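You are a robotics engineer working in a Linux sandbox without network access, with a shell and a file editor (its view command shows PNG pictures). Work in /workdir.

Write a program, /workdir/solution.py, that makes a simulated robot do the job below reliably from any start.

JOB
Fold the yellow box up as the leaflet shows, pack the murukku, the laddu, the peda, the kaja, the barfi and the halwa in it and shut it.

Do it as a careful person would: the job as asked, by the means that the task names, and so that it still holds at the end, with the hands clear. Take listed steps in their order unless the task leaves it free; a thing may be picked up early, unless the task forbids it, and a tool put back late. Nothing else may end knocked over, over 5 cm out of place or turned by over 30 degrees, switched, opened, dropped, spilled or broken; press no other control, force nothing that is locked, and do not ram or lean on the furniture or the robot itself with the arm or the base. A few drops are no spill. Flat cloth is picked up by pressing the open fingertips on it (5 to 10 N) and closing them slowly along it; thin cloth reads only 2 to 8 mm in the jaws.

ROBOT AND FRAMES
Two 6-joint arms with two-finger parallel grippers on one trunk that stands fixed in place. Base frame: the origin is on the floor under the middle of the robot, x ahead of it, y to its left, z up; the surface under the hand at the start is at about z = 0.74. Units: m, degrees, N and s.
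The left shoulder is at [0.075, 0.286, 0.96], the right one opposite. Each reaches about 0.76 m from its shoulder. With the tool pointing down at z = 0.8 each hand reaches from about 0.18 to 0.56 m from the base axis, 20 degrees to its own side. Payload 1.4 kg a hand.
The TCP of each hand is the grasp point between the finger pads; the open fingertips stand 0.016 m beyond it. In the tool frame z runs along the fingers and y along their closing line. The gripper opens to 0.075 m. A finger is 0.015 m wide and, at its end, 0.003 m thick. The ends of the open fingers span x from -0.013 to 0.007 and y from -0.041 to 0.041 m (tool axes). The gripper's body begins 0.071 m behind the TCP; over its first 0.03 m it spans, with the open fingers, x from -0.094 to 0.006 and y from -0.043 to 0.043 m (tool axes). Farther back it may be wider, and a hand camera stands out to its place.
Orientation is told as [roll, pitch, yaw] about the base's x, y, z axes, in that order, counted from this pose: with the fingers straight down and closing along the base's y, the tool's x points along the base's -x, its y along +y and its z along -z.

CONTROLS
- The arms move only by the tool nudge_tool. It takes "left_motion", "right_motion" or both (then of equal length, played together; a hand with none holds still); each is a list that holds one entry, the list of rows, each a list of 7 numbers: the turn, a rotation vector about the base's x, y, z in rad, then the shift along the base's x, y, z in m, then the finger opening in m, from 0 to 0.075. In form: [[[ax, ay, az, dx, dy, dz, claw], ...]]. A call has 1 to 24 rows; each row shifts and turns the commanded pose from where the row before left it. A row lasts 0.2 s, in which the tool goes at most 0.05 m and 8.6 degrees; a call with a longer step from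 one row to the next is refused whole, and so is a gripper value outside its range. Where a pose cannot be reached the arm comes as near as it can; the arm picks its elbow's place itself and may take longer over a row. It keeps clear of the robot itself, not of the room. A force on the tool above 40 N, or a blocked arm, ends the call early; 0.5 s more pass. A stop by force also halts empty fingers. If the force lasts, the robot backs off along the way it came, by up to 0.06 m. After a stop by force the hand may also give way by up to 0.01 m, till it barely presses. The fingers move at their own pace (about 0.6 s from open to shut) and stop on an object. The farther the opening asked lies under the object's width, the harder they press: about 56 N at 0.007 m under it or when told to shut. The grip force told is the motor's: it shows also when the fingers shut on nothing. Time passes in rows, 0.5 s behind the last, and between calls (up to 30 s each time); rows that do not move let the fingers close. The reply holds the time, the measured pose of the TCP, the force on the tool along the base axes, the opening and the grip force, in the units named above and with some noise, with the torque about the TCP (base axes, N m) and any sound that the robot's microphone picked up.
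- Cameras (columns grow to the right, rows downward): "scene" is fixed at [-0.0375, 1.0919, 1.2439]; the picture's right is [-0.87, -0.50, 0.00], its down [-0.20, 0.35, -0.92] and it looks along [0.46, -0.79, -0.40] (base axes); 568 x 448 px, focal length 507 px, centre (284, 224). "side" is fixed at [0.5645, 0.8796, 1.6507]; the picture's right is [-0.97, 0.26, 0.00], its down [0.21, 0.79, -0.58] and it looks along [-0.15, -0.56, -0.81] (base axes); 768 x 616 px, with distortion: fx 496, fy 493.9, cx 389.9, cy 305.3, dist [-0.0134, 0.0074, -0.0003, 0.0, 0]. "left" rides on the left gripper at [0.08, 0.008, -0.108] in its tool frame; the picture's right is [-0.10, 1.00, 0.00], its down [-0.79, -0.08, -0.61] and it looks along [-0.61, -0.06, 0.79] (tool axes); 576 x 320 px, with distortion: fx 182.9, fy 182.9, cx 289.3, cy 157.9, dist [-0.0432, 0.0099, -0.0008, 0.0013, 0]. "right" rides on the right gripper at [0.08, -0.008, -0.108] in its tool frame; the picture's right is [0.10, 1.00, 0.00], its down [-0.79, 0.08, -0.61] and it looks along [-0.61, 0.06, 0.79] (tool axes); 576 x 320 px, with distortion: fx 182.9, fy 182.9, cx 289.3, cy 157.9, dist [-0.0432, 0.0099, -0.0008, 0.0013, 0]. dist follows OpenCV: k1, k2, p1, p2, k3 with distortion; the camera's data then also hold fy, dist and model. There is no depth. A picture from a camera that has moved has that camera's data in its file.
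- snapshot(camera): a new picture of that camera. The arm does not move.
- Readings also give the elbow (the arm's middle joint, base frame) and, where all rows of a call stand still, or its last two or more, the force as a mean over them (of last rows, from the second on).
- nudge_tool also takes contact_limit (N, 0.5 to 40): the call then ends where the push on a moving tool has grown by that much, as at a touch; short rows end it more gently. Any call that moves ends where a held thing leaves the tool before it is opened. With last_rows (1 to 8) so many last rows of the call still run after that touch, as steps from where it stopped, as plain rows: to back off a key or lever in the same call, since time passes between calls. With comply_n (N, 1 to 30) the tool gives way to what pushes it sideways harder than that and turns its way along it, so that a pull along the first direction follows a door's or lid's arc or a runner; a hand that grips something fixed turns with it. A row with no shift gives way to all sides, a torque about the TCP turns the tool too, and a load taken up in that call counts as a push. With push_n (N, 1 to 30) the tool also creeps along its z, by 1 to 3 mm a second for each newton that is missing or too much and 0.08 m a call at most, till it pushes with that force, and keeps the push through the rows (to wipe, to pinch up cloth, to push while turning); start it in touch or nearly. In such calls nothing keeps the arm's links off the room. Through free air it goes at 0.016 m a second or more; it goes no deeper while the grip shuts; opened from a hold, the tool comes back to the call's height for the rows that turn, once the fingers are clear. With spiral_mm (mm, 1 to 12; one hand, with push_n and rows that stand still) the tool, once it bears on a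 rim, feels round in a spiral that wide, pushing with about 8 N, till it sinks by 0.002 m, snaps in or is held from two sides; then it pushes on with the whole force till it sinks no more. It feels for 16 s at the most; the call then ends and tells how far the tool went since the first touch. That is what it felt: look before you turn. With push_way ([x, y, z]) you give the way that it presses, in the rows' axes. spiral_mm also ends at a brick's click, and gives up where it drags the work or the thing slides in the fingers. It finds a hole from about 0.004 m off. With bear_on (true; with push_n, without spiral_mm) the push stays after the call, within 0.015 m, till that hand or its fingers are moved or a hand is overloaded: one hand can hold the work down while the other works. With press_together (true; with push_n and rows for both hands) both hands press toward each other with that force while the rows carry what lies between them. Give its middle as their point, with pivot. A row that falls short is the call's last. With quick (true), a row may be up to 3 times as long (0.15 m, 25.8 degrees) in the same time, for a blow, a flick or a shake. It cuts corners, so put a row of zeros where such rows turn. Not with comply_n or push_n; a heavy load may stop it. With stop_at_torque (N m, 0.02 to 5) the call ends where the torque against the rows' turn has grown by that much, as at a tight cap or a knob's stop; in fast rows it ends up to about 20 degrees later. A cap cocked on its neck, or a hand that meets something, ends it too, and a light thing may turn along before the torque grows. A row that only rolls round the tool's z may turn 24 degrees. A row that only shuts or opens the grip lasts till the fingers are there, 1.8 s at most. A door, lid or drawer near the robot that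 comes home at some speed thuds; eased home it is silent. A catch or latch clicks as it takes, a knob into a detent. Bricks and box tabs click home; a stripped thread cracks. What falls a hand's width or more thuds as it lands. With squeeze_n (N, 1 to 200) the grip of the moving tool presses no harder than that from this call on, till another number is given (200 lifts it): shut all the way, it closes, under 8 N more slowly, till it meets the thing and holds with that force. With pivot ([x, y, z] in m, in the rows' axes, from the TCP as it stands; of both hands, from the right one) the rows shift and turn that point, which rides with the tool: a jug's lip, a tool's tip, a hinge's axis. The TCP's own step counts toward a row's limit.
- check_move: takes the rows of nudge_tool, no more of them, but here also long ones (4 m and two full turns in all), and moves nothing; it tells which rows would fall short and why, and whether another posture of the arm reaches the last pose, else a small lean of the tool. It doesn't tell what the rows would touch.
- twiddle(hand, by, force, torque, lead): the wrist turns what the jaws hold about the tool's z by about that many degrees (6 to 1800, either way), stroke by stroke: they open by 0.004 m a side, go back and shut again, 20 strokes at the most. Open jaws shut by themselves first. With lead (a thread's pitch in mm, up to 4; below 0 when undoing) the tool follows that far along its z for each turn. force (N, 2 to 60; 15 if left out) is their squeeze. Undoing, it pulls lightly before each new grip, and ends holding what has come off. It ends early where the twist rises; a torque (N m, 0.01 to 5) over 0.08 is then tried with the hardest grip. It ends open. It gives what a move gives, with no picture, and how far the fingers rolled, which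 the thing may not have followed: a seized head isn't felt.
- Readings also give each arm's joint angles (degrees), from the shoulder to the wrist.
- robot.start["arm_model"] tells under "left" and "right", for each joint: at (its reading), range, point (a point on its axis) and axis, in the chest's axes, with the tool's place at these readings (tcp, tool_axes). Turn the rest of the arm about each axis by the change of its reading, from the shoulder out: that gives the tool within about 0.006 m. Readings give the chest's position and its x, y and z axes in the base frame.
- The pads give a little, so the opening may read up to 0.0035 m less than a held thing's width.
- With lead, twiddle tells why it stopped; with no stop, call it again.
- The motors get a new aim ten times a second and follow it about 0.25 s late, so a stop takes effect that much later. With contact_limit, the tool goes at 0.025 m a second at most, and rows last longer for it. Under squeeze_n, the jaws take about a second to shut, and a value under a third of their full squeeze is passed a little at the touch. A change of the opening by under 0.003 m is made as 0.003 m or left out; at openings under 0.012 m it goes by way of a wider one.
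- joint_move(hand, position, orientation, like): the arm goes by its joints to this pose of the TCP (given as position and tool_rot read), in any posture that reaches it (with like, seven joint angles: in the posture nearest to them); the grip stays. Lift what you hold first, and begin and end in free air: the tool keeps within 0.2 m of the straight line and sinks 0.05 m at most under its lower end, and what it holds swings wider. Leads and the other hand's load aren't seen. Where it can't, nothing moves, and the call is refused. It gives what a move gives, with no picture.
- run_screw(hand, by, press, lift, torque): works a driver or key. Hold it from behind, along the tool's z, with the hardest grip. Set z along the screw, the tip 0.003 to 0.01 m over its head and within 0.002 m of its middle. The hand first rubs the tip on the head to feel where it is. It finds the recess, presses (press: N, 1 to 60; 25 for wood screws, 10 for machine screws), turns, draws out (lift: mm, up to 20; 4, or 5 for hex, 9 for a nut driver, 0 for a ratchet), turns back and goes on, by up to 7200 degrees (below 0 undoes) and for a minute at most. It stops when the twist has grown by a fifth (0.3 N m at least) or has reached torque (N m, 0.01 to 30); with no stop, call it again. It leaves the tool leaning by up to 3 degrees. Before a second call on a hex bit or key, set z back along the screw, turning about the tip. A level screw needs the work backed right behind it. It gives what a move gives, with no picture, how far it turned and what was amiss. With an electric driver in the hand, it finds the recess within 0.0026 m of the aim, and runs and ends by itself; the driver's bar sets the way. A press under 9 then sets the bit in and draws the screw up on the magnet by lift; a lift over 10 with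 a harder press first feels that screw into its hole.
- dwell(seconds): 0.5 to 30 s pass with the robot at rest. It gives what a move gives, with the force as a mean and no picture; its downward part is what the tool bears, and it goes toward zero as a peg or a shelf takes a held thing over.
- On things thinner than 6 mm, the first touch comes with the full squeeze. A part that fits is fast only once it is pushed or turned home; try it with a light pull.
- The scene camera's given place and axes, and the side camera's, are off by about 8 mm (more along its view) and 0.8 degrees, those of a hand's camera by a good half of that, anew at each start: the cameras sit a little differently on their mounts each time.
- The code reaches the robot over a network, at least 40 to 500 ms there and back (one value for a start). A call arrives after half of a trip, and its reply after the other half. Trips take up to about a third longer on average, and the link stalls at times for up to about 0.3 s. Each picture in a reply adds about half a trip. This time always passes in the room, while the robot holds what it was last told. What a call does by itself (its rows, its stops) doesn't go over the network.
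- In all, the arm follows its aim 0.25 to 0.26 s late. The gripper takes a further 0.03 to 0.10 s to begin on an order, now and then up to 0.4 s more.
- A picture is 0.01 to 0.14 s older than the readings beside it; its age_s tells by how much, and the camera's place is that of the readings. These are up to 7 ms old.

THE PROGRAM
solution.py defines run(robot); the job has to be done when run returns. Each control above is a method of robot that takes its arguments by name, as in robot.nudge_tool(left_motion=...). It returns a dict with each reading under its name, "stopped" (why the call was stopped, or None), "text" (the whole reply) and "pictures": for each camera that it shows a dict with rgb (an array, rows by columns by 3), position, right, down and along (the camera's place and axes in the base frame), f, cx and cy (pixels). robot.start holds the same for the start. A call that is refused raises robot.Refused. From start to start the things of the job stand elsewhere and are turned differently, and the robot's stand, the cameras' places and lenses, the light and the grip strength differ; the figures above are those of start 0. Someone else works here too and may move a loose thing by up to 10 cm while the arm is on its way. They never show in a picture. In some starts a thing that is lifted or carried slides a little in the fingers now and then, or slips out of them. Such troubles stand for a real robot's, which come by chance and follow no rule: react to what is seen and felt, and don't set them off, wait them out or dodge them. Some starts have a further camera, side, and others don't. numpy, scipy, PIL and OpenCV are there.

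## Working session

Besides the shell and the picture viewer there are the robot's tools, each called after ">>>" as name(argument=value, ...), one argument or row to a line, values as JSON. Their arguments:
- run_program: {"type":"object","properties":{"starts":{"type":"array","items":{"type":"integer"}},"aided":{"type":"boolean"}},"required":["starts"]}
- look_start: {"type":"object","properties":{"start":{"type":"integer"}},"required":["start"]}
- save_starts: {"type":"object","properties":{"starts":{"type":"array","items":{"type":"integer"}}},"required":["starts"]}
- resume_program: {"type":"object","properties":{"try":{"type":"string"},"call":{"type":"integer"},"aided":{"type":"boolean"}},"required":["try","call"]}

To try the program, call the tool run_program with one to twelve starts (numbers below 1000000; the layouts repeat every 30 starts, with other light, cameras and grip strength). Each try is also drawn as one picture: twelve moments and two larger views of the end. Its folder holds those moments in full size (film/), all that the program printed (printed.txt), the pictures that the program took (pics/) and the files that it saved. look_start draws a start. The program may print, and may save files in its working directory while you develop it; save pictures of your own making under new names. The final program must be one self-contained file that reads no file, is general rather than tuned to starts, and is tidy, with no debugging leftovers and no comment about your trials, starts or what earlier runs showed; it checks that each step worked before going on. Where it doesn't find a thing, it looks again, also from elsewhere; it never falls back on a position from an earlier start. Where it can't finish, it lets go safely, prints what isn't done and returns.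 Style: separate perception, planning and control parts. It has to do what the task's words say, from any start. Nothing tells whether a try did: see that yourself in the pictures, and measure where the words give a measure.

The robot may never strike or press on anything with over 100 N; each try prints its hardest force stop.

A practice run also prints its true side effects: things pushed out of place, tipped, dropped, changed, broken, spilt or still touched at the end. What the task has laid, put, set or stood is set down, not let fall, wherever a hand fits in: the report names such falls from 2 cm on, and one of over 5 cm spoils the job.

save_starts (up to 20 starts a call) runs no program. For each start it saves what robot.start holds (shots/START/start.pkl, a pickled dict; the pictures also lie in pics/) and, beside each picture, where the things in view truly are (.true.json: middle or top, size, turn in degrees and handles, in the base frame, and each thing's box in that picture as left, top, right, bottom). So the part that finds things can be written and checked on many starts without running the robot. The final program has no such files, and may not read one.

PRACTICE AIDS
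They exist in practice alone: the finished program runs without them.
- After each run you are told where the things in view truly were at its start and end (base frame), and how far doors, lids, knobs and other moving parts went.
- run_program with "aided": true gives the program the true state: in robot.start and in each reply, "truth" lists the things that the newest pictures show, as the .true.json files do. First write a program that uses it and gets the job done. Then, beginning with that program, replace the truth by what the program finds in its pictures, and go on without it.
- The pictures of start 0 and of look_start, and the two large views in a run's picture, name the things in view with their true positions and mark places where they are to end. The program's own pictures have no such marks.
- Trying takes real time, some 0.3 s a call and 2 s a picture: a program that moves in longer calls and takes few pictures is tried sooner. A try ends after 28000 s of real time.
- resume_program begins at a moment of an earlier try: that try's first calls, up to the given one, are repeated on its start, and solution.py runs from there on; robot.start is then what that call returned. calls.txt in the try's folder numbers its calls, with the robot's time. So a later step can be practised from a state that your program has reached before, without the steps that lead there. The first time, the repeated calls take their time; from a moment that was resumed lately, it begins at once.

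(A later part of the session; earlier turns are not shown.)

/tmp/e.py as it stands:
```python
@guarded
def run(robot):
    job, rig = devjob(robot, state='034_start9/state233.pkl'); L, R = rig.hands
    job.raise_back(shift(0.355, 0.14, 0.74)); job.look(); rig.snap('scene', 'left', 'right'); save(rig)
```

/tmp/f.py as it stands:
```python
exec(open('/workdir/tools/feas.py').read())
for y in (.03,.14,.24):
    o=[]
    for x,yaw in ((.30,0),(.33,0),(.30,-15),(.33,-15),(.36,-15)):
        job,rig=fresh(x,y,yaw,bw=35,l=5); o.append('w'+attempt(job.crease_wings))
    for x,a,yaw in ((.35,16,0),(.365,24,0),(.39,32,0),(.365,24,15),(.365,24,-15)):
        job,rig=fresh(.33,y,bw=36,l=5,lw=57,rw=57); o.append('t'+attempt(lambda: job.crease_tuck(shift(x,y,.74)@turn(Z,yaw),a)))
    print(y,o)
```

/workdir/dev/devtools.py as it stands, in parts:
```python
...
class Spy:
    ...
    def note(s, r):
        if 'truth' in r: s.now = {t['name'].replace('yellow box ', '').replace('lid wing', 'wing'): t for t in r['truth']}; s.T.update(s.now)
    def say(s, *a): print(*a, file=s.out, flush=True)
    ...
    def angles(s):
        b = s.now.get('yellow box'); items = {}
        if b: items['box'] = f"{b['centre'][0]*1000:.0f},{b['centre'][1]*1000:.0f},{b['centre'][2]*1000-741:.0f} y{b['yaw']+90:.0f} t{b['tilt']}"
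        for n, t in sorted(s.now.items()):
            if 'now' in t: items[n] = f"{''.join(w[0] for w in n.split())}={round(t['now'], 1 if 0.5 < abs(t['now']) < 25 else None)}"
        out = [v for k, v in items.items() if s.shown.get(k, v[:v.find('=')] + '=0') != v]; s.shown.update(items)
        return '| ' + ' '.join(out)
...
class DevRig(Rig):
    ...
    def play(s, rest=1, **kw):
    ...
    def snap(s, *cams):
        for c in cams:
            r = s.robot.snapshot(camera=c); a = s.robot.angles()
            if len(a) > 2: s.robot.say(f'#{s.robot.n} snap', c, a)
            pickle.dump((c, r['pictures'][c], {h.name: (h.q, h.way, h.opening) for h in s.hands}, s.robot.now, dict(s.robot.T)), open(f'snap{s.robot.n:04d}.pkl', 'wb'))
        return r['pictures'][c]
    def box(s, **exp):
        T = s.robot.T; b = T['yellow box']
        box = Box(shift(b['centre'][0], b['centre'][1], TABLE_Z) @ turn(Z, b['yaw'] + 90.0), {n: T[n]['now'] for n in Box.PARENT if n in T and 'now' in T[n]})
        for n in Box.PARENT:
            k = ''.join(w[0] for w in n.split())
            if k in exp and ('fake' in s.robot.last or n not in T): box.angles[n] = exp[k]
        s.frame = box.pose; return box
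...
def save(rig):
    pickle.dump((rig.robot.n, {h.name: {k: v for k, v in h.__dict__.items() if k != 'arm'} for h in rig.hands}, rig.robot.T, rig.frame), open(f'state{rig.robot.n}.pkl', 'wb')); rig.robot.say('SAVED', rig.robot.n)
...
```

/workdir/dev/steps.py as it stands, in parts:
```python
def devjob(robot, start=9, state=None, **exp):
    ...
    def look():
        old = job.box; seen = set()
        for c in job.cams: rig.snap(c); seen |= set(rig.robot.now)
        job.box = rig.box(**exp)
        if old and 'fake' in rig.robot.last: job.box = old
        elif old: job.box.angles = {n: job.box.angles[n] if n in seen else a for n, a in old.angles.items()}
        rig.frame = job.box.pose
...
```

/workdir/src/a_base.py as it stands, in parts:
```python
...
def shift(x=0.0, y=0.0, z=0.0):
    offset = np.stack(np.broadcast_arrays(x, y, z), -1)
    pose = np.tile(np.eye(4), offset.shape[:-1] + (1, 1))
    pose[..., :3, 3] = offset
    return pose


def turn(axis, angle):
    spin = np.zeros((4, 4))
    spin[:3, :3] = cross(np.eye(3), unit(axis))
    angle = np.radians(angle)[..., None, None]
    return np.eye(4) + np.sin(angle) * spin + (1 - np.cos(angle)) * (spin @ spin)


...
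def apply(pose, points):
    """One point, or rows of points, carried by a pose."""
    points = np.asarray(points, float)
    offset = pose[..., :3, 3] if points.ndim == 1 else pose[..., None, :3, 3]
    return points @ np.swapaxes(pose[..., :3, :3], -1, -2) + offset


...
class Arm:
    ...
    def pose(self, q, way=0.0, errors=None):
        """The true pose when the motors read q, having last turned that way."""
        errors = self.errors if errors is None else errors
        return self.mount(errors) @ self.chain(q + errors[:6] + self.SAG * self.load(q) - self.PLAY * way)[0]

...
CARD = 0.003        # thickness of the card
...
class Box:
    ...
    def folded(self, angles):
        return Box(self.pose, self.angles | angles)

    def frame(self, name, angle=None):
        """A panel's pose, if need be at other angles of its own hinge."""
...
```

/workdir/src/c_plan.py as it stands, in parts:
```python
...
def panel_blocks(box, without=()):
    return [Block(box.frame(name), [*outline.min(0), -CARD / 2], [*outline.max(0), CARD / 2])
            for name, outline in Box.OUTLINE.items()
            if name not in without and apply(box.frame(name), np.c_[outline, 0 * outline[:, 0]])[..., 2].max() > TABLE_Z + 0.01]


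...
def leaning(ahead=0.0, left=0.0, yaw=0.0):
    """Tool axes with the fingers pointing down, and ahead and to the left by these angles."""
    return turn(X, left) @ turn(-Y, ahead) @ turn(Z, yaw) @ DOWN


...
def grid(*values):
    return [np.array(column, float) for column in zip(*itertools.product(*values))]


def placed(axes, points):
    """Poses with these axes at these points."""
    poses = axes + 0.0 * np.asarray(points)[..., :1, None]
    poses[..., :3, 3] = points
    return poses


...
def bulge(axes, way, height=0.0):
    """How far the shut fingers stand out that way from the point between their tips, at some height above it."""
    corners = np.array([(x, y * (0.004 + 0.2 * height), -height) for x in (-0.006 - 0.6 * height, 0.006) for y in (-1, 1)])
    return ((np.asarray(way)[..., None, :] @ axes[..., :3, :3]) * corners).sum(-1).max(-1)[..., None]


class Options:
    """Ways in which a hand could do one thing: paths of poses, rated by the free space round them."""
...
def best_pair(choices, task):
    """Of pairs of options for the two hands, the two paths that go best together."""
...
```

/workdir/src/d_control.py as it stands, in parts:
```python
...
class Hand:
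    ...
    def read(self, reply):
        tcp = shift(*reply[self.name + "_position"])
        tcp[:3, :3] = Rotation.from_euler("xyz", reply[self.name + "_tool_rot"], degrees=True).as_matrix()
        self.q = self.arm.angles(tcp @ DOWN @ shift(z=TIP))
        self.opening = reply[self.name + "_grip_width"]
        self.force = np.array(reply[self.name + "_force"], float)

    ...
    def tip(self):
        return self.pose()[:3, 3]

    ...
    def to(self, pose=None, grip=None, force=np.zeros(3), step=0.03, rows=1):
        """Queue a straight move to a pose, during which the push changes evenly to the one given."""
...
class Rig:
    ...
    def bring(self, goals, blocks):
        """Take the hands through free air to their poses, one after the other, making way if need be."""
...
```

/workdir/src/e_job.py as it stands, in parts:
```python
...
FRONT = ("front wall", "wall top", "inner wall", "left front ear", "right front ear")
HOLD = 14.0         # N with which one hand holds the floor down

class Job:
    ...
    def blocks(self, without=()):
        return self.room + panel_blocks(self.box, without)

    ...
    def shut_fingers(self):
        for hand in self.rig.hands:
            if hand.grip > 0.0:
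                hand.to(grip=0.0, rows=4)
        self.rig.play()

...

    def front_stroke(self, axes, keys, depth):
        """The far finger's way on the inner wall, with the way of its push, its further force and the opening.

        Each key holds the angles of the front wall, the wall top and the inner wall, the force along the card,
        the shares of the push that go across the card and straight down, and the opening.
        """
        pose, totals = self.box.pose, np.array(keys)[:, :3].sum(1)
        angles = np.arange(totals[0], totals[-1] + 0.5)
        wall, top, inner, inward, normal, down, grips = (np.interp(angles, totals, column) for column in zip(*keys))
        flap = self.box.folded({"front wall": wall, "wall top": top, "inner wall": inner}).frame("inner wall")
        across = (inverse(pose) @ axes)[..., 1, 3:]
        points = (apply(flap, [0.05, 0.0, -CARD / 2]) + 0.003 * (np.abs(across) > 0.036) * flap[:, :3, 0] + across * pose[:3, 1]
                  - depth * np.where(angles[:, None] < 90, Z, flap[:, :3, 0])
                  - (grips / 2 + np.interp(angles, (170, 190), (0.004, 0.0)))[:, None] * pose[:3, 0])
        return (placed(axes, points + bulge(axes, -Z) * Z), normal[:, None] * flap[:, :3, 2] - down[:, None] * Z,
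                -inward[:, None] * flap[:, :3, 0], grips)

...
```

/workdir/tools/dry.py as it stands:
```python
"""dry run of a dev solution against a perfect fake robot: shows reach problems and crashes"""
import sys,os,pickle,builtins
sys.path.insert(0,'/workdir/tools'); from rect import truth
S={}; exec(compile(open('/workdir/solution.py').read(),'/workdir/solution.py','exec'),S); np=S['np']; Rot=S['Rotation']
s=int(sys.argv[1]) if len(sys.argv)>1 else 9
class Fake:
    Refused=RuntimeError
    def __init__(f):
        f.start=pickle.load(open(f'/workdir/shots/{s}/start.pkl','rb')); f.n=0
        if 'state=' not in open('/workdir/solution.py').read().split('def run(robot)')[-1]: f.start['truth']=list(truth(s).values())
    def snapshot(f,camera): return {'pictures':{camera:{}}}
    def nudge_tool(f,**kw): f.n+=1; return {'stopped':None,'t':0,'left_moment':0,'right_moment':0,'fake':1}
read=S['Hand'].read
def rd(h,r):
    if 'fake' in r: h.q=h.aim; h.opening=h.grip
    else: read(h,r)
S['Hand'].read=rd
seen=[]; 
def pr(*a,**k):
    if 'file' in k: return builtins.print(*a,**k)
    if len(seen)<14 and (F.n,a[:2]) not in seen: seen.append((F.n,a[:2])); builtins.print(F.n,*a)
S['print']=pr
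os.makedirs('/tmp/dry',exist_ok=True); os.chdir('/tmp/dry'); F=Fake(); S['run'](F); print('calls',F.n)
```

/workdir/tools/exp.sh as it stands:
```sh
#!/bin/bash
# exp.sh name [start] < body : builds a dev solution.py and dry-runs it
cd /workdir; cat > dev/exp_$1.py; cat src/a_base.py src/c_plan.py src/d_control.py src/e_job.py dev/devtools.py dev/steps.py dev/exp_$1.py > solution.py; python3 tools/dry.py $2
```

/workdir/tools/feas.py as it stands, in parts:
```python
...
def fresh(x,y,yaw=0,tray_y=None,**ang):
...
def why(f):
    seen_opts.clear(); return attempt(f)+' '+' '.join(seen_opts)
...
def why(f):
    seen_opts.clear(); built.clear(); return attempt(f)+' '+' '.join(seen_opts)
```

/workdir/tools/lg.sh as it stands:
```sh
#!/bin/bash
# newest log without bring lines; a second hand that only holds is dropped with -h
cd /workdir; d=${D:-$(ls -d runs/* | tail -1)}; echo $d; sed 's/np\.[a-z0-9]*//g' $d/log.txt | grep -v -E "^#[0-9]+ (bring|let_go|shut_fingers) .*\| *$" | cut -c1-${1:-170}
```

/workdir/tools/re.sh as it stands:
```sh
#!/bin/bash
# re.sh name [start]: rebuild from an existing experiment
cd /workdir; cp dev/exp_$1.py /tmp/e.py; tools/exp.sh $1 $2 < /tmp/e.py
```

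```bash
cd /workdir && sed -i 's/^HOLD = 14.0 /BITE = np.r_[0.064, 0.064, 0.026, np.zeros(7), 0.026, 0.026]    # the openings along the path of a bite\nHOLD = 14.0 /' src/e_job.py && tools/re.sh 21; grep PLAN /tmp/dry/log.txt | cut -c1-220; python3 /tmp/f.py
```

```text
calls 25
PLAN crease the tuck flap left 2.06 [(np.int64(120), np.float64(0.28)), (np.int64(145), np.float64(0.93))] [[0.0, 0.17, -0.98], [-0.08, -0.06, 0.02]]
0.03 ['w1.9l', 'w1.3l', 'w1.9l', 'w1.7l', 'w1.0l', 't2.3l', 't2.3r', 't2.1r', 't2.3l', 't2.4r']
0.14 ['w1.6l', 'w1.7l', 'wX', 'w0.8l', 'w0.7l', 't2.3l', 't2.1r', 't1.8r', 't2.0l', 't2.2r']
0.24 ['wX', 'wX', 'wX', 'wX', 'wX', 't2.3l', 't1.6l', 'tX', 't1.9l', 't2.0r']
```

>>> resume_program(
  try="040_start9",
  call=286,
  aided=true,
)

```text
start 9: the program ran to its end; ended at 669 s after 36 calls; force stops 0; side effects: none; picture: runs/042_start9/film.png
truly, at the start (base frame, m): yellow box middle [0.363, 0.128, 0.741], turned -82.0 degrees; murukku middle [0.351, -0.092, 0.753], turned -106.0 degrees; yellow box inside top [0.364, 0.128, 0.743], turned -82.0 degrees; laddu middle [0.349, -0.181, 0.761], turned -99.0 degrees; peda middle [0.437, -0.093, 0.753], turned -92.0 degrees; kaja middle [0.435, -0.183, 0.753], turned -85.0 degrees; barfi middle [0.523, -0.095, 0.753], turned -78.0 degrees; halwa middle [0.521, -0.185, 0.754], turned -71.0 degrees; yellow box right front ear middle [0.267, -0.008, 0.741], turned to -0.0 degrees (shut 90.0, open 0.0); yellow box front wall middle [0.251, 0.113, 0.741], turned to -0.0 degrees (shut 90.0, open 0.0); yellow box wall top middle [0.223, 0.109, 0.741], turned to -0.0 degrees (shut 90.0, open 0.0); yellow box inner wall middle [0.195, 0.105, 0.741], turned to -0.0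 degrees (shut 90.0, open 0.0); yellow box right side middle [0.379, 0.006, 0.741], turned to 0.0 degrees (shut 90.0, open 0.0); pink tray middle [0.436, -0.138, 0.747], turned -91.0 degrees; dishcloth middle [0.356, -0.447, 0.759], its own corners [[0.314, -0.424, 0.741], [0.311, -0.503, 0.747], [0.453, -0.494, 0.742], [0.5, -0.372, 0.741]], 27% lying open; yellow box left front ear middle [0.235, 0.234, 0.741], turned to -0.0 degrees (shut 90.0, open 0.0)
truly, at the end (base frame, m): yellow box middle [0.369, 0.141, 0.741], turned -90.0 degrees; murukku middle [0.351, -0.092, 0.753], turned -106.0 degrees; yellow box inside top [0.371, 0.141, 0.743], turned -90.0 degrees; laddu middle [0.349, -0.181, 0.761], turned -99.0 degrees; peda middle [0.437, -0.093, 0.753], turned -92.0 degrees; kaja middle [0.435, -0.183, 0.753], turned -85.0 degrees; barfi middle [0.523, -0.095, 0.753], turned -78.0 degrees; halwa middle [0.521, -0.185, 0.754], turned -71.0 degrees; yellow box wall top middle [0.286, 0.141, 0.793], turned to 79.8 degrees (shut 90.0, open 0.0); yellow box inner wall middle [0.289, 0.141, 0.769], turned to 99.3 degrees (shut 90.0, open 0.0); yellow box front wall middle [0.282, 0.141, 0.767], turned to 89.5 degrees (shut 90.0, open 0.0); yellow box right side middle [0.369, 0.045, 0.767], turned to 91.5 degrees (shut 90.0, open 0.0); yellow box left front ear middle [0.286, 0.208, 0.766], turned to 89.6 degrees (shut 90.0, open 0.0); yellow box right back ear middle [0.449, 0.073, 0.766], turned to 96.2 degrees (shut 90.0, open 0.0); yellow box left side middle [0.369, 0.237, 0.767], turned to 91.5 degrees (shut 90.0, open 0.0); yellow box back wall middle [0.477, 0.14, 0.755], turned to 32.9 degrees (shut 90.0, open 0.0)
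truly, parts that move: yellow box right front ear turns from 90 (shut) to 0 (open) degrees: -0 at the start, -0 to 89.6 on the way, 89.6 at the end; yellow box front wall turns from 90 (shut) to 0 (open) degrees: -0 at the start, -0 to 90.5 on the way, 89.5 at the end; yellow box wall top turns from 90 (shut) to 0 (open) degrees: -0 at the start, -0 to 81.3 on the way, 79.8 at the end; yellow box inner wall turns from 90 (shut) to 0 (open) degrees: -0 at the start, -0 to 100.8 on the way, 99.3 at the end; yellow box right side turns from 90 (shut) to 0 (open) degrees: 0 at the start, 0 to 91.5 on the way, 91.5 at the end; yellow box left front ear turns from 90 (shut) to 0 (open) degrees: -0 at the start, -0 to 89.6 on the way, 89.6 at the end; yellow box left back ear turns from 90 (shut) to 0 (open) degrees: 85.5 at the start, 85.4 to 87.8 on the way, 87.7 at the end; yellow box back wall turns from 90 (shut) to 0 (open) degrees: -0 at the start, -1.9 to 34.4 on the way, 32.9 at the end
```

```bash
cd /workdir && tools/lg.sh 170 ; tools/mont.py last side -c 4 -w 330 -crop 180,60,560,400 -s=-4:; cat > /tmp/f.py <<'E'
exec(open('/workdir/tools/feas.py').read())
for x in (.29,.32,.35):
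  for bw in (35,45):
    print(x,bw,[why(fresh(x,.24,yaw,bw=bw,l=5)[0].crease_wings) for yaw in (-10,0,10,20)])
E
python3 /tmp/f.py
```

```text
runs/042_start9
#287 shut_fingers l -85,-23,78 e 2,2,-0 0d F -1,-0,-2 g0 | 356,144,0 y1 t0 fw=90 iw=99 ls=91 rbe=97 rs=92 rw=1.5 wt=80 
#288 bring l -0,135,76 e 2,3,-1 0d F -2,0,-1 g0 | lbe=87 
#289 bring r -0,-134,76 e 2,2,-1 0d F -0,1,-2 g0 | bw=34 
#290 carry l -34,102,36 e 8,0,1 1d F 2,4,0 g0 r -38,-108,36 e -1,-3,-1 1d F 3,-1,0 g0 | 323,135,0 y-3 t0 lbe=88 ls=92 rbe=96 
#291 carry l -34,132,86 e 4,-1,2 1d F 0,-0,-1 g0 r -38,-138,86 e 3,5,3 1d F -1,0,0 g0 | 323,135,0 y-2 t0 
#295 crease_wings l -8,140,86 e 3,-0,3 1d F 0,-1,-0 g63 r 1,-129,86 e 1,4,3 1d F 1,0,-2 g64 |  
#296 bring l 219,131,136 e 2,-0,-1 1d F -4,-1,-1 g63 | l=4.2 
#297 bring r 194,-139,113 e 1,-1,-3 1d F 1,1,1 g64 | rw=1.4 
#298 twist l 230,104,95 e 4,4,1 1d F -0,-0,1 g63 r 229,-107,97 e 4,-3,3 1d F -2,-1,0 g64 |  
#299 twist l 215,101,114 e 6,2,-3 1d F 4,1,0 g2/30N r 216,-103,113 e 6,-6,-2 2d F 2,0,-1 g2/30N | 319,137,2 y-3 t1 bw=30 lw=56 l=3.3 rw=46 
#300 twist l 214,87,116 e 2,2,-1 1d F -5,1,-1 g2/31N r 214,-87,116 e 2,2,2 1d F -2,-3,0 g2/30N | 314,138,2 y-2 t1 bw=31 lw=107 l=2.1 rw=106 
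#301 twist l 205,123,152 e -1,-2,-3 1d F -1,0,-2 g26 r 180,-123,133 e 4,1,2 1d F 2,1,-1 g26 | 315,135,0 y-1 t0 bw=32 lw=55 l=3.4 rw=54 
SAVED 304
PLAN crease the tuck flap left 2.25 [((190), (0.34)), ((125), (0.91))] [[0.0, 0.34, -0.94], [-0.08, -0.04, 0.02]]
#305 tilt_and_reach r 186,-126,133 e 3,1,2 1d F 2,1,-1 g40 |  
#308 tilt_and_reach r -40,-36,18 e -1,1,2 1d F -0,2,-1 g9/50N | 357,142,35 y1 t23 iw=100 
#309 bring l 229,22,304 e -0,1,-2 1d F -4,1,-2 g26 | 358,141,36 y1 t23 
#311 snap left | rfe=90
#312 twist l 249,9,260 e 3,4,3 1d F 1,-0,1 g64 | 358,141,36 y0 t23 
#313 twist l 227,9,270 e 3,3,1 0d F 3,1,3 g2/31N | 359,140,36 y0 t24 iw=101 l=5.9 lf=56 
#314 twist l 217,9,256 e 1,4,-7 1d F -2,2,1 g2/31N | 361,140,38 y0 t24 l=6.1 lf=122 
#315 twist l 199,20,304 e -1,-2,-3 1d F -0,-1,-2 g26 | 363,140,40 y0 t25 l=3.6 lf=63 
#317 snap left | 362,140,40 y0 t25 lfe=90
#319 set_down r -32,-56,74 e -0,1,-0 1d F 2,3,0 g40 | 369,141,0 y0 t0 bw=33 iw=99 
SAVED 322
/workdir/runs/042_start9 4
0.29 35 ['X l41/6 r18/0', 'X l48/3 r51/0', 'X l57/7 r67/0', 'X l68/14 r84/0']
0.29 45 ['X l41/11 r2/0', '0.9l l49/16 r44/1', 'X l56/19 r69/5', 'X l70/31 r86/6']
0.32 35 ['X l42/3 r32/0', 'X l47/2 r53/0', 'X l54/3 r70/0', 'X l67/2 r84/0']
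0.32 45 ['X l38/9 r18/0', '1.1l l48/11 r56/1', 'X l55/10 r74/2', 'X l68/14 r93/5']
0.35 35 ['X l38/1 r38/0', 'X l46/1 r68/0', 'X l54/1 r76/0', 'X l63/0 r84/0']
0.35 45 ['X l36/6 r29/0', 'X l46/6 r58/0', 'X l54/4 r78/0', 'X l66/5 r96/0']
```

View /workdir/view/a.png

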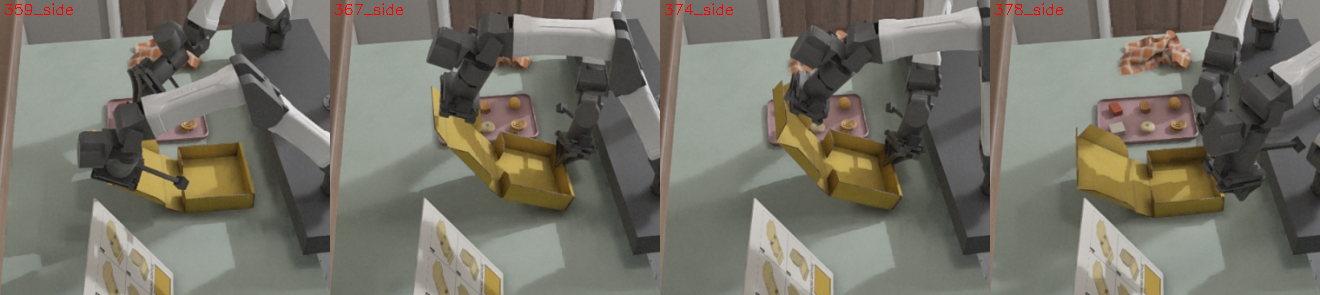

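```bash
cd /workdir; sed -i "s/.replace('lid wing', 'wing')/.replace('lid wing', 'wing').replace('lid flap', 'tuck flap')/" dev/devtools.py; python3 - <<'E'
s=open('src/e_job.py').read()
b=s.index("    def front_stroke(self")
s=s[:b]+'''    def lower_lid(self):
        """Squeeze the wings in between two fingertips and swing the lid down until they stick inside the sides."""
        rig, options = self.rig, []
        totals = np.linspace(self.box.angles["back wall"] + self.box.angles["lid"], 159.0, 16)[[0, *range(16)]]
        lid = np.interp(totals, (totals[0], 101.0, 181.0), (self.box.angles["lid"], max(10.0, self.box.angles["lid"]), 90.0))
        course = self.box.folded({"back wall": totals - lid, "lid": lid, "left wing": 100.0, "right wing": 100.0})
        drive = 1.2 * course.frame("lid")[:, :3, 2] - 0.8 * Z
        ahead, left, yaw = grid((10, 20, 30, 40), (22, 32, 42), (-60, -30, 0, 30, 60))
        for hand in rig.hands:
            wing, inward = hand.name + " wing", -hand.side * self.box.pose[:3, 1]
            axes = (self.box.pose @ leaning(0.0, -hand.side * left) @ turn(-Y, ahead) @ turn(Z, yaw))[:, None]
            flap = course.frame(wing, np.r_[self.box.angles[wing], [100.0] * 16])
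            paths = placed(axes, apply(flap, [0.029, -hand.side * 0.11, -CARD / 2]) - bulge(axes, inward) * inward)
            paths[:, 0, :3, 3] -= 0.02 * inward
            options.append(Options(hand, paths, 1.0 + axes[:, 0, 2, 2] + np.abs(yaw) / 300, self.room + panel_blocks(course, (wing, hand.name + " side")), 0.0, drive + 5.5 * inward))
        chosen = best_pair([options], "lower the lid")
        rig.robot.say('PLAN lower', round(best_pair.log[0], 2), [(ahead[o.numbers[k]], left[o.numbers[k]], yaw[o.numbers[k]], round(o.scores[k], 2)) for o, k in best_pair.log[1]])  # DEV
        self.shut_fingers()
        rig.bring({hand: shift(z=0.03) @ path[0] for hand, path in chosen}, self.blocks())
        squeeze, across = 5.0, self.box.pose[:3, 1]
        for hand, path in chosen:
            hand.to(path[0], rows=3).to(path[1], rows=4)
        for part in ([1], [1], [2, 3, 4, 5], [6, 7, 8], [9, 10, 11], [12, 13], [14, 15, 16]):
            for (hand, path), k in itertools.product(chosen, part):
                hand.to(path[k], force=drive[k] * (k > 1) - hand.side * squeeze * across, rows=3)
            rig.tag = f'{part[-1]} s{squeeze:.1f}'  # DEV
            rig.play()
            squeeze = np.clip(squeeze + 120.0 * sum(hand.side * across @ (hand.tip() - path[part[-1], :3, 3]) for hand, path in chosen), 3.0, 9.0)
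        rig.snap('side', 'scene')  # DEV
        for hand, path in chosen:
            aside = shift(*(0.025 * hand.side * across)) @ path[-1]
            hand.to(rows=4).to(aside, rows=3).to(shift(z=0.05) @ aside)
        rig.play()
        self.box.angles |= {"back wall": 88.0, "lid": 68.0, "left wing": 89.0, "right wing": 89.0}

'''+s[b:]
open('src/e_job.py','w').write(s)
E
tools/exp.sh 22 <<'E'
@guarded
def run(robot):
    job, rig = devjob(robot, state='042_start9/state322.pkl'); L, R = rig.hands; job.cams = ('side', 'scene', 'right', 'left')
    job.box.angles['tuck flap'] = 63.
    job.lower_lid(); job.look(); save(rig)
E
grep PLAN /tmp/dry/log.txt | sed 's/np\.[a-z0-9]*//g' | cut -c1-220; cat > /tmp/f.py <<'E'
exec(open('/workdir/tools/feas.py').read())
for y in (.03,.14,.24):
    print(y,[why(fresh(x,y,0,bw=34,l=4,lw=55,rw=55,tf=63)[0].lower_lid) for x in (.31,.34,.37,.40)])
E
python3 /tmp/f.py
```

```text
calls 12
PLAN lower 1.57 [((30.0), (22.0), (0.0), (0.16)), ((20.0), (32.0), (30.0), (0.4))]
0.03 ['1.5l l51/1 r58/16', '1.5l l59/3 r60/26', '1.5l l60/3 r60/36', '1.5l l60/5 r60/33']
0.14 ['1.6l l47/1 r51/10', '1.6l l59/3 r53/15', '1.6l l51/4 r55/22', '1.5l l45/5 r57/20']
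0.24 ['1.4l l56/1 r48/4', 'X l49/0 r48/4', '1.5l l45/3 r48/6', '1.5l l45/4 r50/5']
```

>>> resume_program(
  try="042_start9",
  call=322,
  aided=true,
)

```text
start 9: the program ran to its end; ended at 707 s after 18 calls; force stops 0; side effects: none; picture: runs/043_start9/film.png
truly, at the start (base frame, m): yellow box middle [0.363, 0.128, 0.741], turned -82.0 degrees; murukku middle [0.351, -0.092, 0.753], turned -106.0 degrees; yellow box inside top [0.364, 0.128, 0.743], turned -82.0 degrees; laddu middle [0.349, -0.181, 0.761], turned -99.0 degrees; peda middle [0.437, -0.093, 0.753], turned -92.0 degrees; kaja middle [0.435, -0.183, 0.753], turned -85.0 degrees; barfi middle [0.523, -0.095, 0.753], turned -78.0 degrees; halwa middle [0.521, -0.185, 0.754], turned -71.0 degrees; yellow box right front ear middle [0.267, -0.008, 0.741], turned to -0.0 degrees (shut 90.0, open 0.0); yellow box front wall middle [0.251, 0.113, 0.741], turned to -0.0 degrees (shut 90.0, open 0.0); yellow box wall top middle [0.223, 0.109, 0.741], turned to -0.0 degrees (shut 90.0, open 0.0); yellow box inner wall middle [0.195, 0.105, 0.741], turned to -0.0 degrees (shut 90.0, open 0.0); yellow box right side middle [0.379, 0.006, 0.741], turned to 0.0 degrees (shut 90.0, open 0.0); pink tray middle [0.436, -0.138, 0.747], turned -91.0 degrees; dishcloth middle [0.356, -0.447, 0.759], its own corners [[0.314, -0.424, 0.741], [0.311, -0.503, 0.747], [0.453, -0.494, 0.742], [0.5, -0.372, 0.741]], 27% lying open; yellow box left front ear middle [0.235, 0.234, 0.741], turned to -0.0 degrees (shut 90.0, open 0.0)
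truly, at the end (base frame, m): yellow box middle [0.362, 0.109, 0.741], turned -97.0 degrees; murukku middle [0.351, -0.092, 0.753], turned -106.0 degrees; yellow box inside top [0.364, 0.109, 0.743], turned -97.0 degrees; laddu middle [0.349, -0.181, 0.761], turned -99.0 degrees; peda middle [0.437, -0.093, 0.753], turned -92.0 degrees; kaja middle [0.435, -0.183, 0.753], turned -85.0 degrees; barfi middle [0.523, -0.095, 0.753], turned -78.0 degrees; halwa middle [0.521, -0.185, 0.754], turned -71.0 degrees; yellow box right side middle [0.351, 0.014, 0.767], turned to 91.5 degrees (shut 90.0, open 0.0); yellow box left side middle [0.374, 0.204, 0.767], turned to 91.5 degrees (shut 90.0, open 0.0); yellow box wall top middle [0.28, 0.12, 0.793], turned to 79.8 degrees (shut 90.0, open 0.0); yellow box right back ear middle [0.434, 0.032, 0.766], turned to 96.2 degrees (shut 90.0, open 0.0); yellow box inner wall middle [0.283, 0.119, 0.769], turned to 99.3 degrees (shut 90.0, open 0.0); yellow box front wall middle [0.276, 0.12, 0.767], turned to 89.5 degrees (shut 90.0, open 0.0); yellow box left back ear middle [0.455, 0.165, 0.766], turned to 87.7 degrees (shut 90.0, open 0.0); yellow box back wall middle [0.47, 0.096, 0.755], turned to 32.7 degrees (shut 90.0, open 0.0)
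truly, parts that move: yellow box right front ear turns from 90 (shut) to 0 (open) degrees: -0 at the start, -0 to -0 on the way, -0 at the end; yellow box front wall turns from 90 (shut) to 0 (open) degrees: -0 at the start, -0 to 89.7 on the way, 89.5 at the end; yellow box wall top turns from 90 (shut) to 0 (open) degrees: -0 at the start, -0 to 80 on the way, 79.8 at the end; yellow box inner wall turns from 90 (shut) to 0 (open) degrees: -0 at the start, -0 to 100.8 on the way, 99.3 at the end; yellow box right side turns from 90 (shut) to 0 (open) degrees: 0 at the start, 0 to 91.5 on the way, 91.5 at the end; yellow box left front ear turns from 90 (shut) to 0 (open) degrees: -0 at the start, -0 to -0 on the way, -0 at the end; yellow box right lid wing turns from 90 (shut) to 0 (open) degrees: 1.5 at the start, 1.4 to 106 on the way, 54.7 at the end; yellow box left side turns from 90 (shut) to 0 (open) degrees: 90.9 at the start, 90.9 to 91.5 on the way, 91.5 at the end
```

```bash
cd /workdir && tools/lg.sh 190 ; tools/mont.py last side scene -c 2 -w 600 -crop 150,80,560,360 -s=-4:
```

```text
runs/043_start9
PLAN lower 1.57 [((30.0), (22.0), (0.0), (0.16)), ((20.0), (32.0), (30.0), (0.4))]
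#323 shut_fingers l -79,239,210 e 0,-0,-1 0d F 1,0,-0 g0 r -87,-62,74 e -0,0,-0 1d F 2,2,-0 g0 | 369,141,0 y0 t0 bw=33 fw=90 iw=99 lbe=88 ls=92 rbe=96 rs=92 wt=80 
#324 bring l 204,135,143 e 3,2,0 0d F 1,0,0 g0 | lw=55 l=3.6 tf=63 
#326 bring r 204,-136,143 e 0,2,4 1d F -4,-2,-1 g0 | rw=54 
#327 1 s5.0 l 201,93,118 e -3,-31,2 5d F 2,-1,0 g0 r 201,-95,118 e -10,29,15 5d F -3,-1,-0 g0 | 362,109,0 y-7 t0 lw=56 l=3.9 rw=56 
#328 1 s3.0 l 201,93,118 e -0,-15,-0 3d F 4,-1,0 g0 r 201,-95,118 e -0,17,12 3d F 0,-0,-1 g0 | lw=55 rw=55 
#329 5 s3.0 l 122,93,159 e -7,-13,-3 3d F 3,-0,-1 g0 r 122,-95,159 e -9,13,2 3d F 2,1,-0 g0 |  
#330 8 s3.0 l 56,93,160 e -9,-11,-4 3d F 3,0,-1 g0 r 56,-95,160 e -8,10,-0 2d F 3,1,-0 g0 |  
#331 11 s3.0 l 9,93,136 e -10,-9,-6 3d F 1,-1,0 g0 r 9,-95,136 e -7,8,-3 2d F 2,2,-1 g0 |  
#332 13 s3.0 l -12,93,110 e -9,-8,-6 3d F 2,-0,0 g0 r -12,-95,110 e -5,7,-0 1d F 0,0,2 g0 |  
#333 16 s3.0 l -27,93,65 e -7,-7,-3 2d F -0,0,1 g0 r -27,-95,65 e -2,5,2 1d F 1,-1,1 g0 |  
#336 lower_lid l -27,118,115 e 4,-1,1 1d F 1,-1,-1 g0 r -27,-120,115 e 2,4,6 1d F 0,-0,-0 g0 |  
SAVED 340
/workdir/runs/043_start9 4
```

View /workdir/view/a.png

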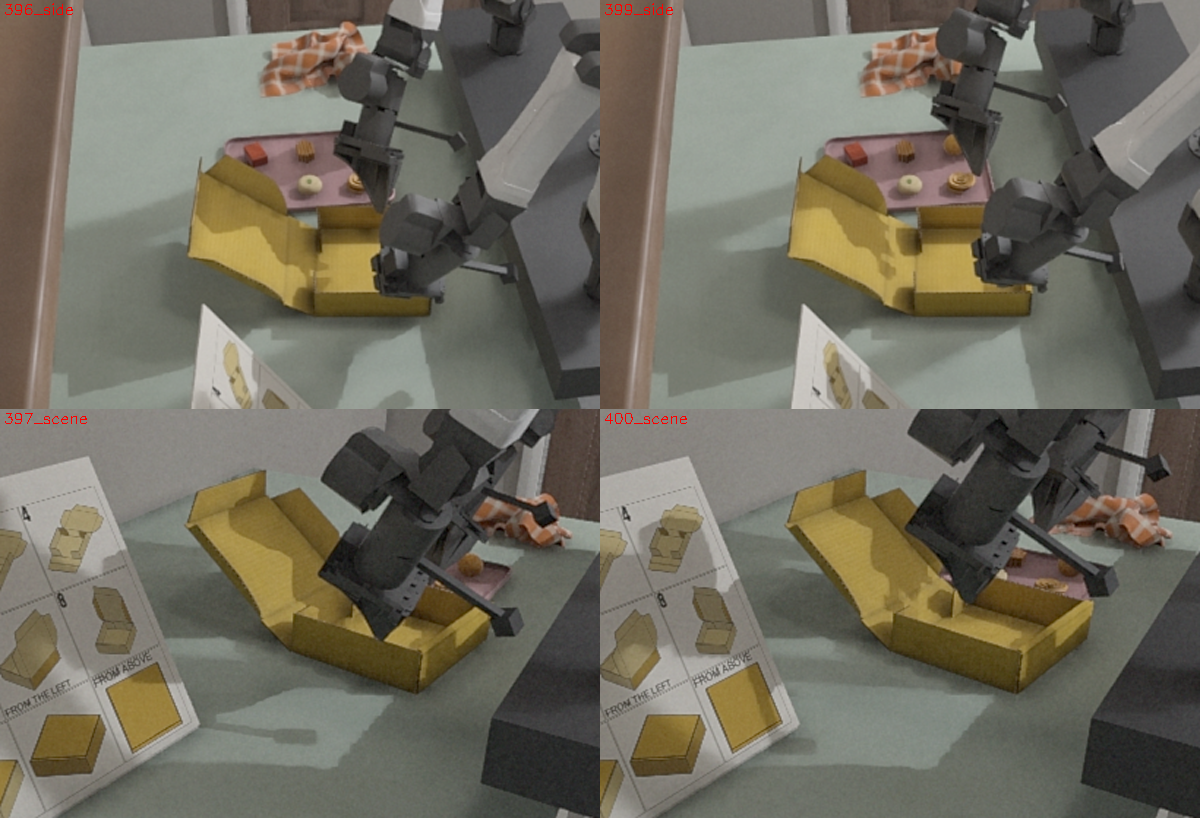

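```bash
cd /workdir && python3 - <<'E'
s=open('src/e_job.py').read()
a=s.index("    def lower_lid(self"); b=s.index("    def front_stroke(self")
s=s[:a]+'''    def lower_lid(self):
        """Squeeze the wings in between two fingertips and swing the lid down until they stick inside the sides."""
        rig, options, across = self.rig, [], self.box.pose[:3, 1]
        totals = np.linspace(self.box.angles["back wall"] + self.box.angles["lid"], 160.0, 16)[[0, 0, 0, *range(16)]]
        lid = np.interp(totals, (totals[0], 101.0, 181.0), (self.box.angles["lid"], max(10.0, self.box.angles["lid"]), 90.0))
        course = self.box.folded({"back wall": totals - lid, "lid": lid, "left wing": 100.0, "right wing": 100.0})
        drive, share = (1.2 * course.frame("lid")[:, :3, 2] - 0.8 * Z) * (totals > totals[0])[:, None], np.r_[0.0, 0.0, 0.5, np.ones(16)]
        ahead, left = grid((5, 12, 20, 28, 36), (7,))
        for hand in rig.hands:
            wing, inward = hand.name + " wing", -hand.side * across
            axes = (self.box.pose @ leaning(0.0, -hand.side * left) @ turn(-Y, ahead))[:, None]
            flap = course.frame(wing, self.box.angles[wing] * (1.0 - share) + 100.0 * share)
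            edge = apply(flap, [0.043, -hand.side * 0.105, -CARD / 2])
            paths = placed(axes, edge - 0.019 * np.where(share[:, None] > 0.0, flap[:, :3, 0], course.frame("lid")[:, :3, 2]) - 0.004 * inward)
            paths[:, 0, :3, 3] -= 0.018 * inward
            blocks = self.room + panel_blocks(course, (wing, hand.name + " side", "lid"))
            options.append(Options(hand, paths, 1.0 + axes[:, 0, 2, 2], blocks, 0.0, drive + 6.0 * share[:, None] * inward))
        chosen = best_pair([options], "lower the lid")
        rig.robot.say('PLAN lower', round(best_pair.log[0], 2), [(ahead[o.numbers[k]], round(o.scores[k], 2)) for o, k in best_pair.log[1]])  # DEV
        self.shut_fingers()
        rig.bring({hand: shift(z=0.04) @ path[0] for hand, path in chosen}, self.blocks())
        squeeze = 5.5
        for part in ([0, 1], [2], [3], [3], [4, 5, 6, 7], [8, 9, 10], [11, 12, 13], [14, 15], [16, 17, 18]):
            for (hand, path), k in itertools.product(chosen, part):
                hand.to(path[k], force=drive[k] - hand.side * squeeze * share[k] * across, rows=3)
            rig.tag = f'{part[-1]} s{squeeze:.1f}'  # DEV
            rig.play()
            if part[-1] > 2:
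                squeeze = np.clip(squeeze + 120.0 * sum(hand.side * across @ (hand.tip() - path[part[-1], :3, 3]) for hand, path in chosen), 3.0, 9.0)
        rig.snap('side', 'scene')  # DEV
        for hand, path in chosen:
            aside = shift(*(0.025 * hand.side * across)) @ path[-1]
            hand.to(rows=4).to(aside, rows=3).to(shift(z=0.05) @ aside)
        rig.play()
        self.box.angles |= {"back wall": 88.0, "lid": 68.0, "left wing": 89.0, "right wing": 89.0}

'''+s[b:]
open('src/e_job.py','w').write(s)
E
tools/re.sh 22; grep PLAN /tmp/dry/log.txt | sed 's/np\.[a-z0-9]*//g' | cut -c1-220; python3 /tmp/f.py
```

```text
0 FAIL the hands have no room to lower the lid
calls 0
0.03 ['X l5/0 r4/0', 'X l4/0 r4/0', 'X l4/0 r4/0', 'X l3/0 r3/0']
0.14 ['X l5/0 r4/0', 'X l4/0 r3/0', 'X l4/0 r3/0', 'X l3/0 r3/0']
0.24 ['X l5/0 r3/0', 'X l4/0 r3/0', 'X l3/0 r4/0', 'X l3/0 r4/0']
```

>>> resume_program(
  try="042_start9",
  call=322,
  aided=true,
)

```text
start 9: the program ran to its end; ended at 669 s after 0 calls; force stops 0; side effects: none; picture: runs/044_start9/film.png
truly, at the start (base frame, m): yellow box middle [0.363, 0.128, 0.741], turned -82.0 degrees; murukku middle [0.351, -0.092, 0.753], turned -106.0 degrees; yellow box inside top [0.364, 0.128, 0.743], turned -82.0 degrees; laddu middle [0.349, -0.181, 0.761], turned -99.0 degrees; peda middle [0.437, -0.093, 0.753], turned -92.0 degrees; kaja middle [0.435, -0.183, 0.753], turned -85.0 degrees; barfi middle [0.523, -0.095, 0.753], turned -78.0 degrees; halwa middle [0.521, -0.185, 0.754], turned -71.0 degrees; yellow box right front ear middle [0.267, -0.008, 0.741], turned to -0.0 degrees (shut 90.0, open 0.0); yellow box front wall middle [0.251, 0.113, 0.741], turned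 to -0.0 degrees (shut 90.0, open 0.0); yellow box wall top middle [0.223, 0.109, 0.741], turned to -0.0 degrees (shut 90.0, open 0.0); yellow box inner wall middle [0.195, 0.105, 0.741], turned to -0.0 degrees (shut 90.0, open 0.0); yellow box right side middle [0.379, 0.006, 0.741], turned to 0.0 degrees (shut 90.0, open 0.0); pink tray middle [0.436, -0.138, 0.747], turned -91.0 degrees; dishcloth middle [0.356, -0.447, 0.759], its own corners [[0.314, -0.424, 0.741], [0.311, -0.503, 0.747], [0.453, -0.494, 0.742], [0.5, -0.372, 0.741]], 27% lying open; yellow box left front ear middle [0.235, 0.234, 0.741], turned to -0.0 degrees (shut 90.0, open 0.0)
truly, at the end (base frame, m): yellow box middle [0.369, 0.141, 0.741], turned -90.0 degrees; murukku middle [0.351, -0.092, 0.753], turned -106.0 degrees; yellow box inside top [0.371, 0.141, 0.743], turned -90.0 degrees; laddu middle [0.349, -0.181, 0.761], turned -99.0 degrees; peda middle [0.437, -0.093, 0.753], turned -92.0 degrees; kaja middle [0.435, -0.183, 0.753], turned -85.0 degrees; barfi middle [0.523, -0.095, 0.753], turned -78.0 degrees; halwa middle [0.521, -0.185, 0.754], turned -71.0 degrees; yellow box wall top middle [0.286, 0.141, 0.793], turned to 79.8 degrees (shut 90.0, open 0.0); yellow box inner wall middle [0.289, 0.141, 0.769], turned to 99.3 degrees (shut 90.0, open 0.0); yellow box front wall middle [0.282, 0.141, 0.767], turned to 89.5 degrees (shut 90.0, open 0.0); yellow box right side middle [0.369, 0.045, 0.767], turned to 91.5 degrees (shut 90.0, open 0.0); yellow box right back ear middle [0.449, 0.073, 0.766], turned to 96.2 degrees (shut 90.0, open 0.0); yellow box left side middle [0.369, 0.237, 0.767], turned to 91.5 degrees (shut 90.0, open 0.0); yellow box back wall middle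 [0.477, 0.14, 0.755], turned to 32.9 degrees (shut 90.0, open 0.0); yellow box left back ear middle [0.454, 0.208, 0.766], turned to 87.7 degrees (shut 90.0, open 0.0)
truly, parts that move: yellow box right front ear turns from 90 (shut) to 0 (open) degrees: -0 at the start, -0 to -0 on the way, -0 at the end; yellow box front wall turns from 90 (shut) to 0 (open) degrees: -0 at the start, -0 to 89.5 on the way, 89.5 at the end; yellow box wall top turns from 90 (shut) to 0 (open) degrees: -0 at the start, -0 to 79.8 on the way, 79.8 at the end; yellow box inner wall turns from 90 (shut) to 0 (open) degrees: -0 at the start, -0 to 99.3 on the way, 99.3 at the end; yellow box right side turns from 90 (shut) to 0 (open) degrees: 0 at the start, 0 to 91.5 on the way, 91.5 at the end; yellow box left front ear turns from 90 (shut) to 0 (open) degrees: -0 at the start, -0 to -0 on the way, -0 at the end; yellow box right back ear turns from 90 (shut) to 0 (open) degrees: 96.2 at the start, 96.2 to 96.2 on the way, 96.2 at the end; yellow box left side turns from 90 (shut) to 0 (open) degrees: 91.5 at the start, 91.5 to 91.5 on the way, 91.5 at the end
FAIL the hands have no room to lower the lid
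```

```bash
cd /workdir && tools/lg.sh 190 ; tools/mont.py last side scene -c 4 -w 380 -crop 150,80,560,360 -s=-4:
```

```text
runs/044_start9Traceback (most recent call last):
  File "/workdir/tools/mont.py", line 19, in <module>
    cv2.imwrite(f'/workdir/view/{a.o}.png',np.vstack(rows)); print(run,len(fs))
                                           ~~~~~~~~~^^^^^^
    return _nx.concatenate(arrs, 0, dtype=dtype, casting=casting)
           ~~~~~~~~~~~~~~~^^^^^^^^^^^^^^^^^^^^^^^^^^^^^^^^^^^^^^^
ValueError: need at least one array to concatenate
```

View /workdir/view/a.png

```text
The path /workdir/view/a.png does not exist. Please provide a valid path.
```

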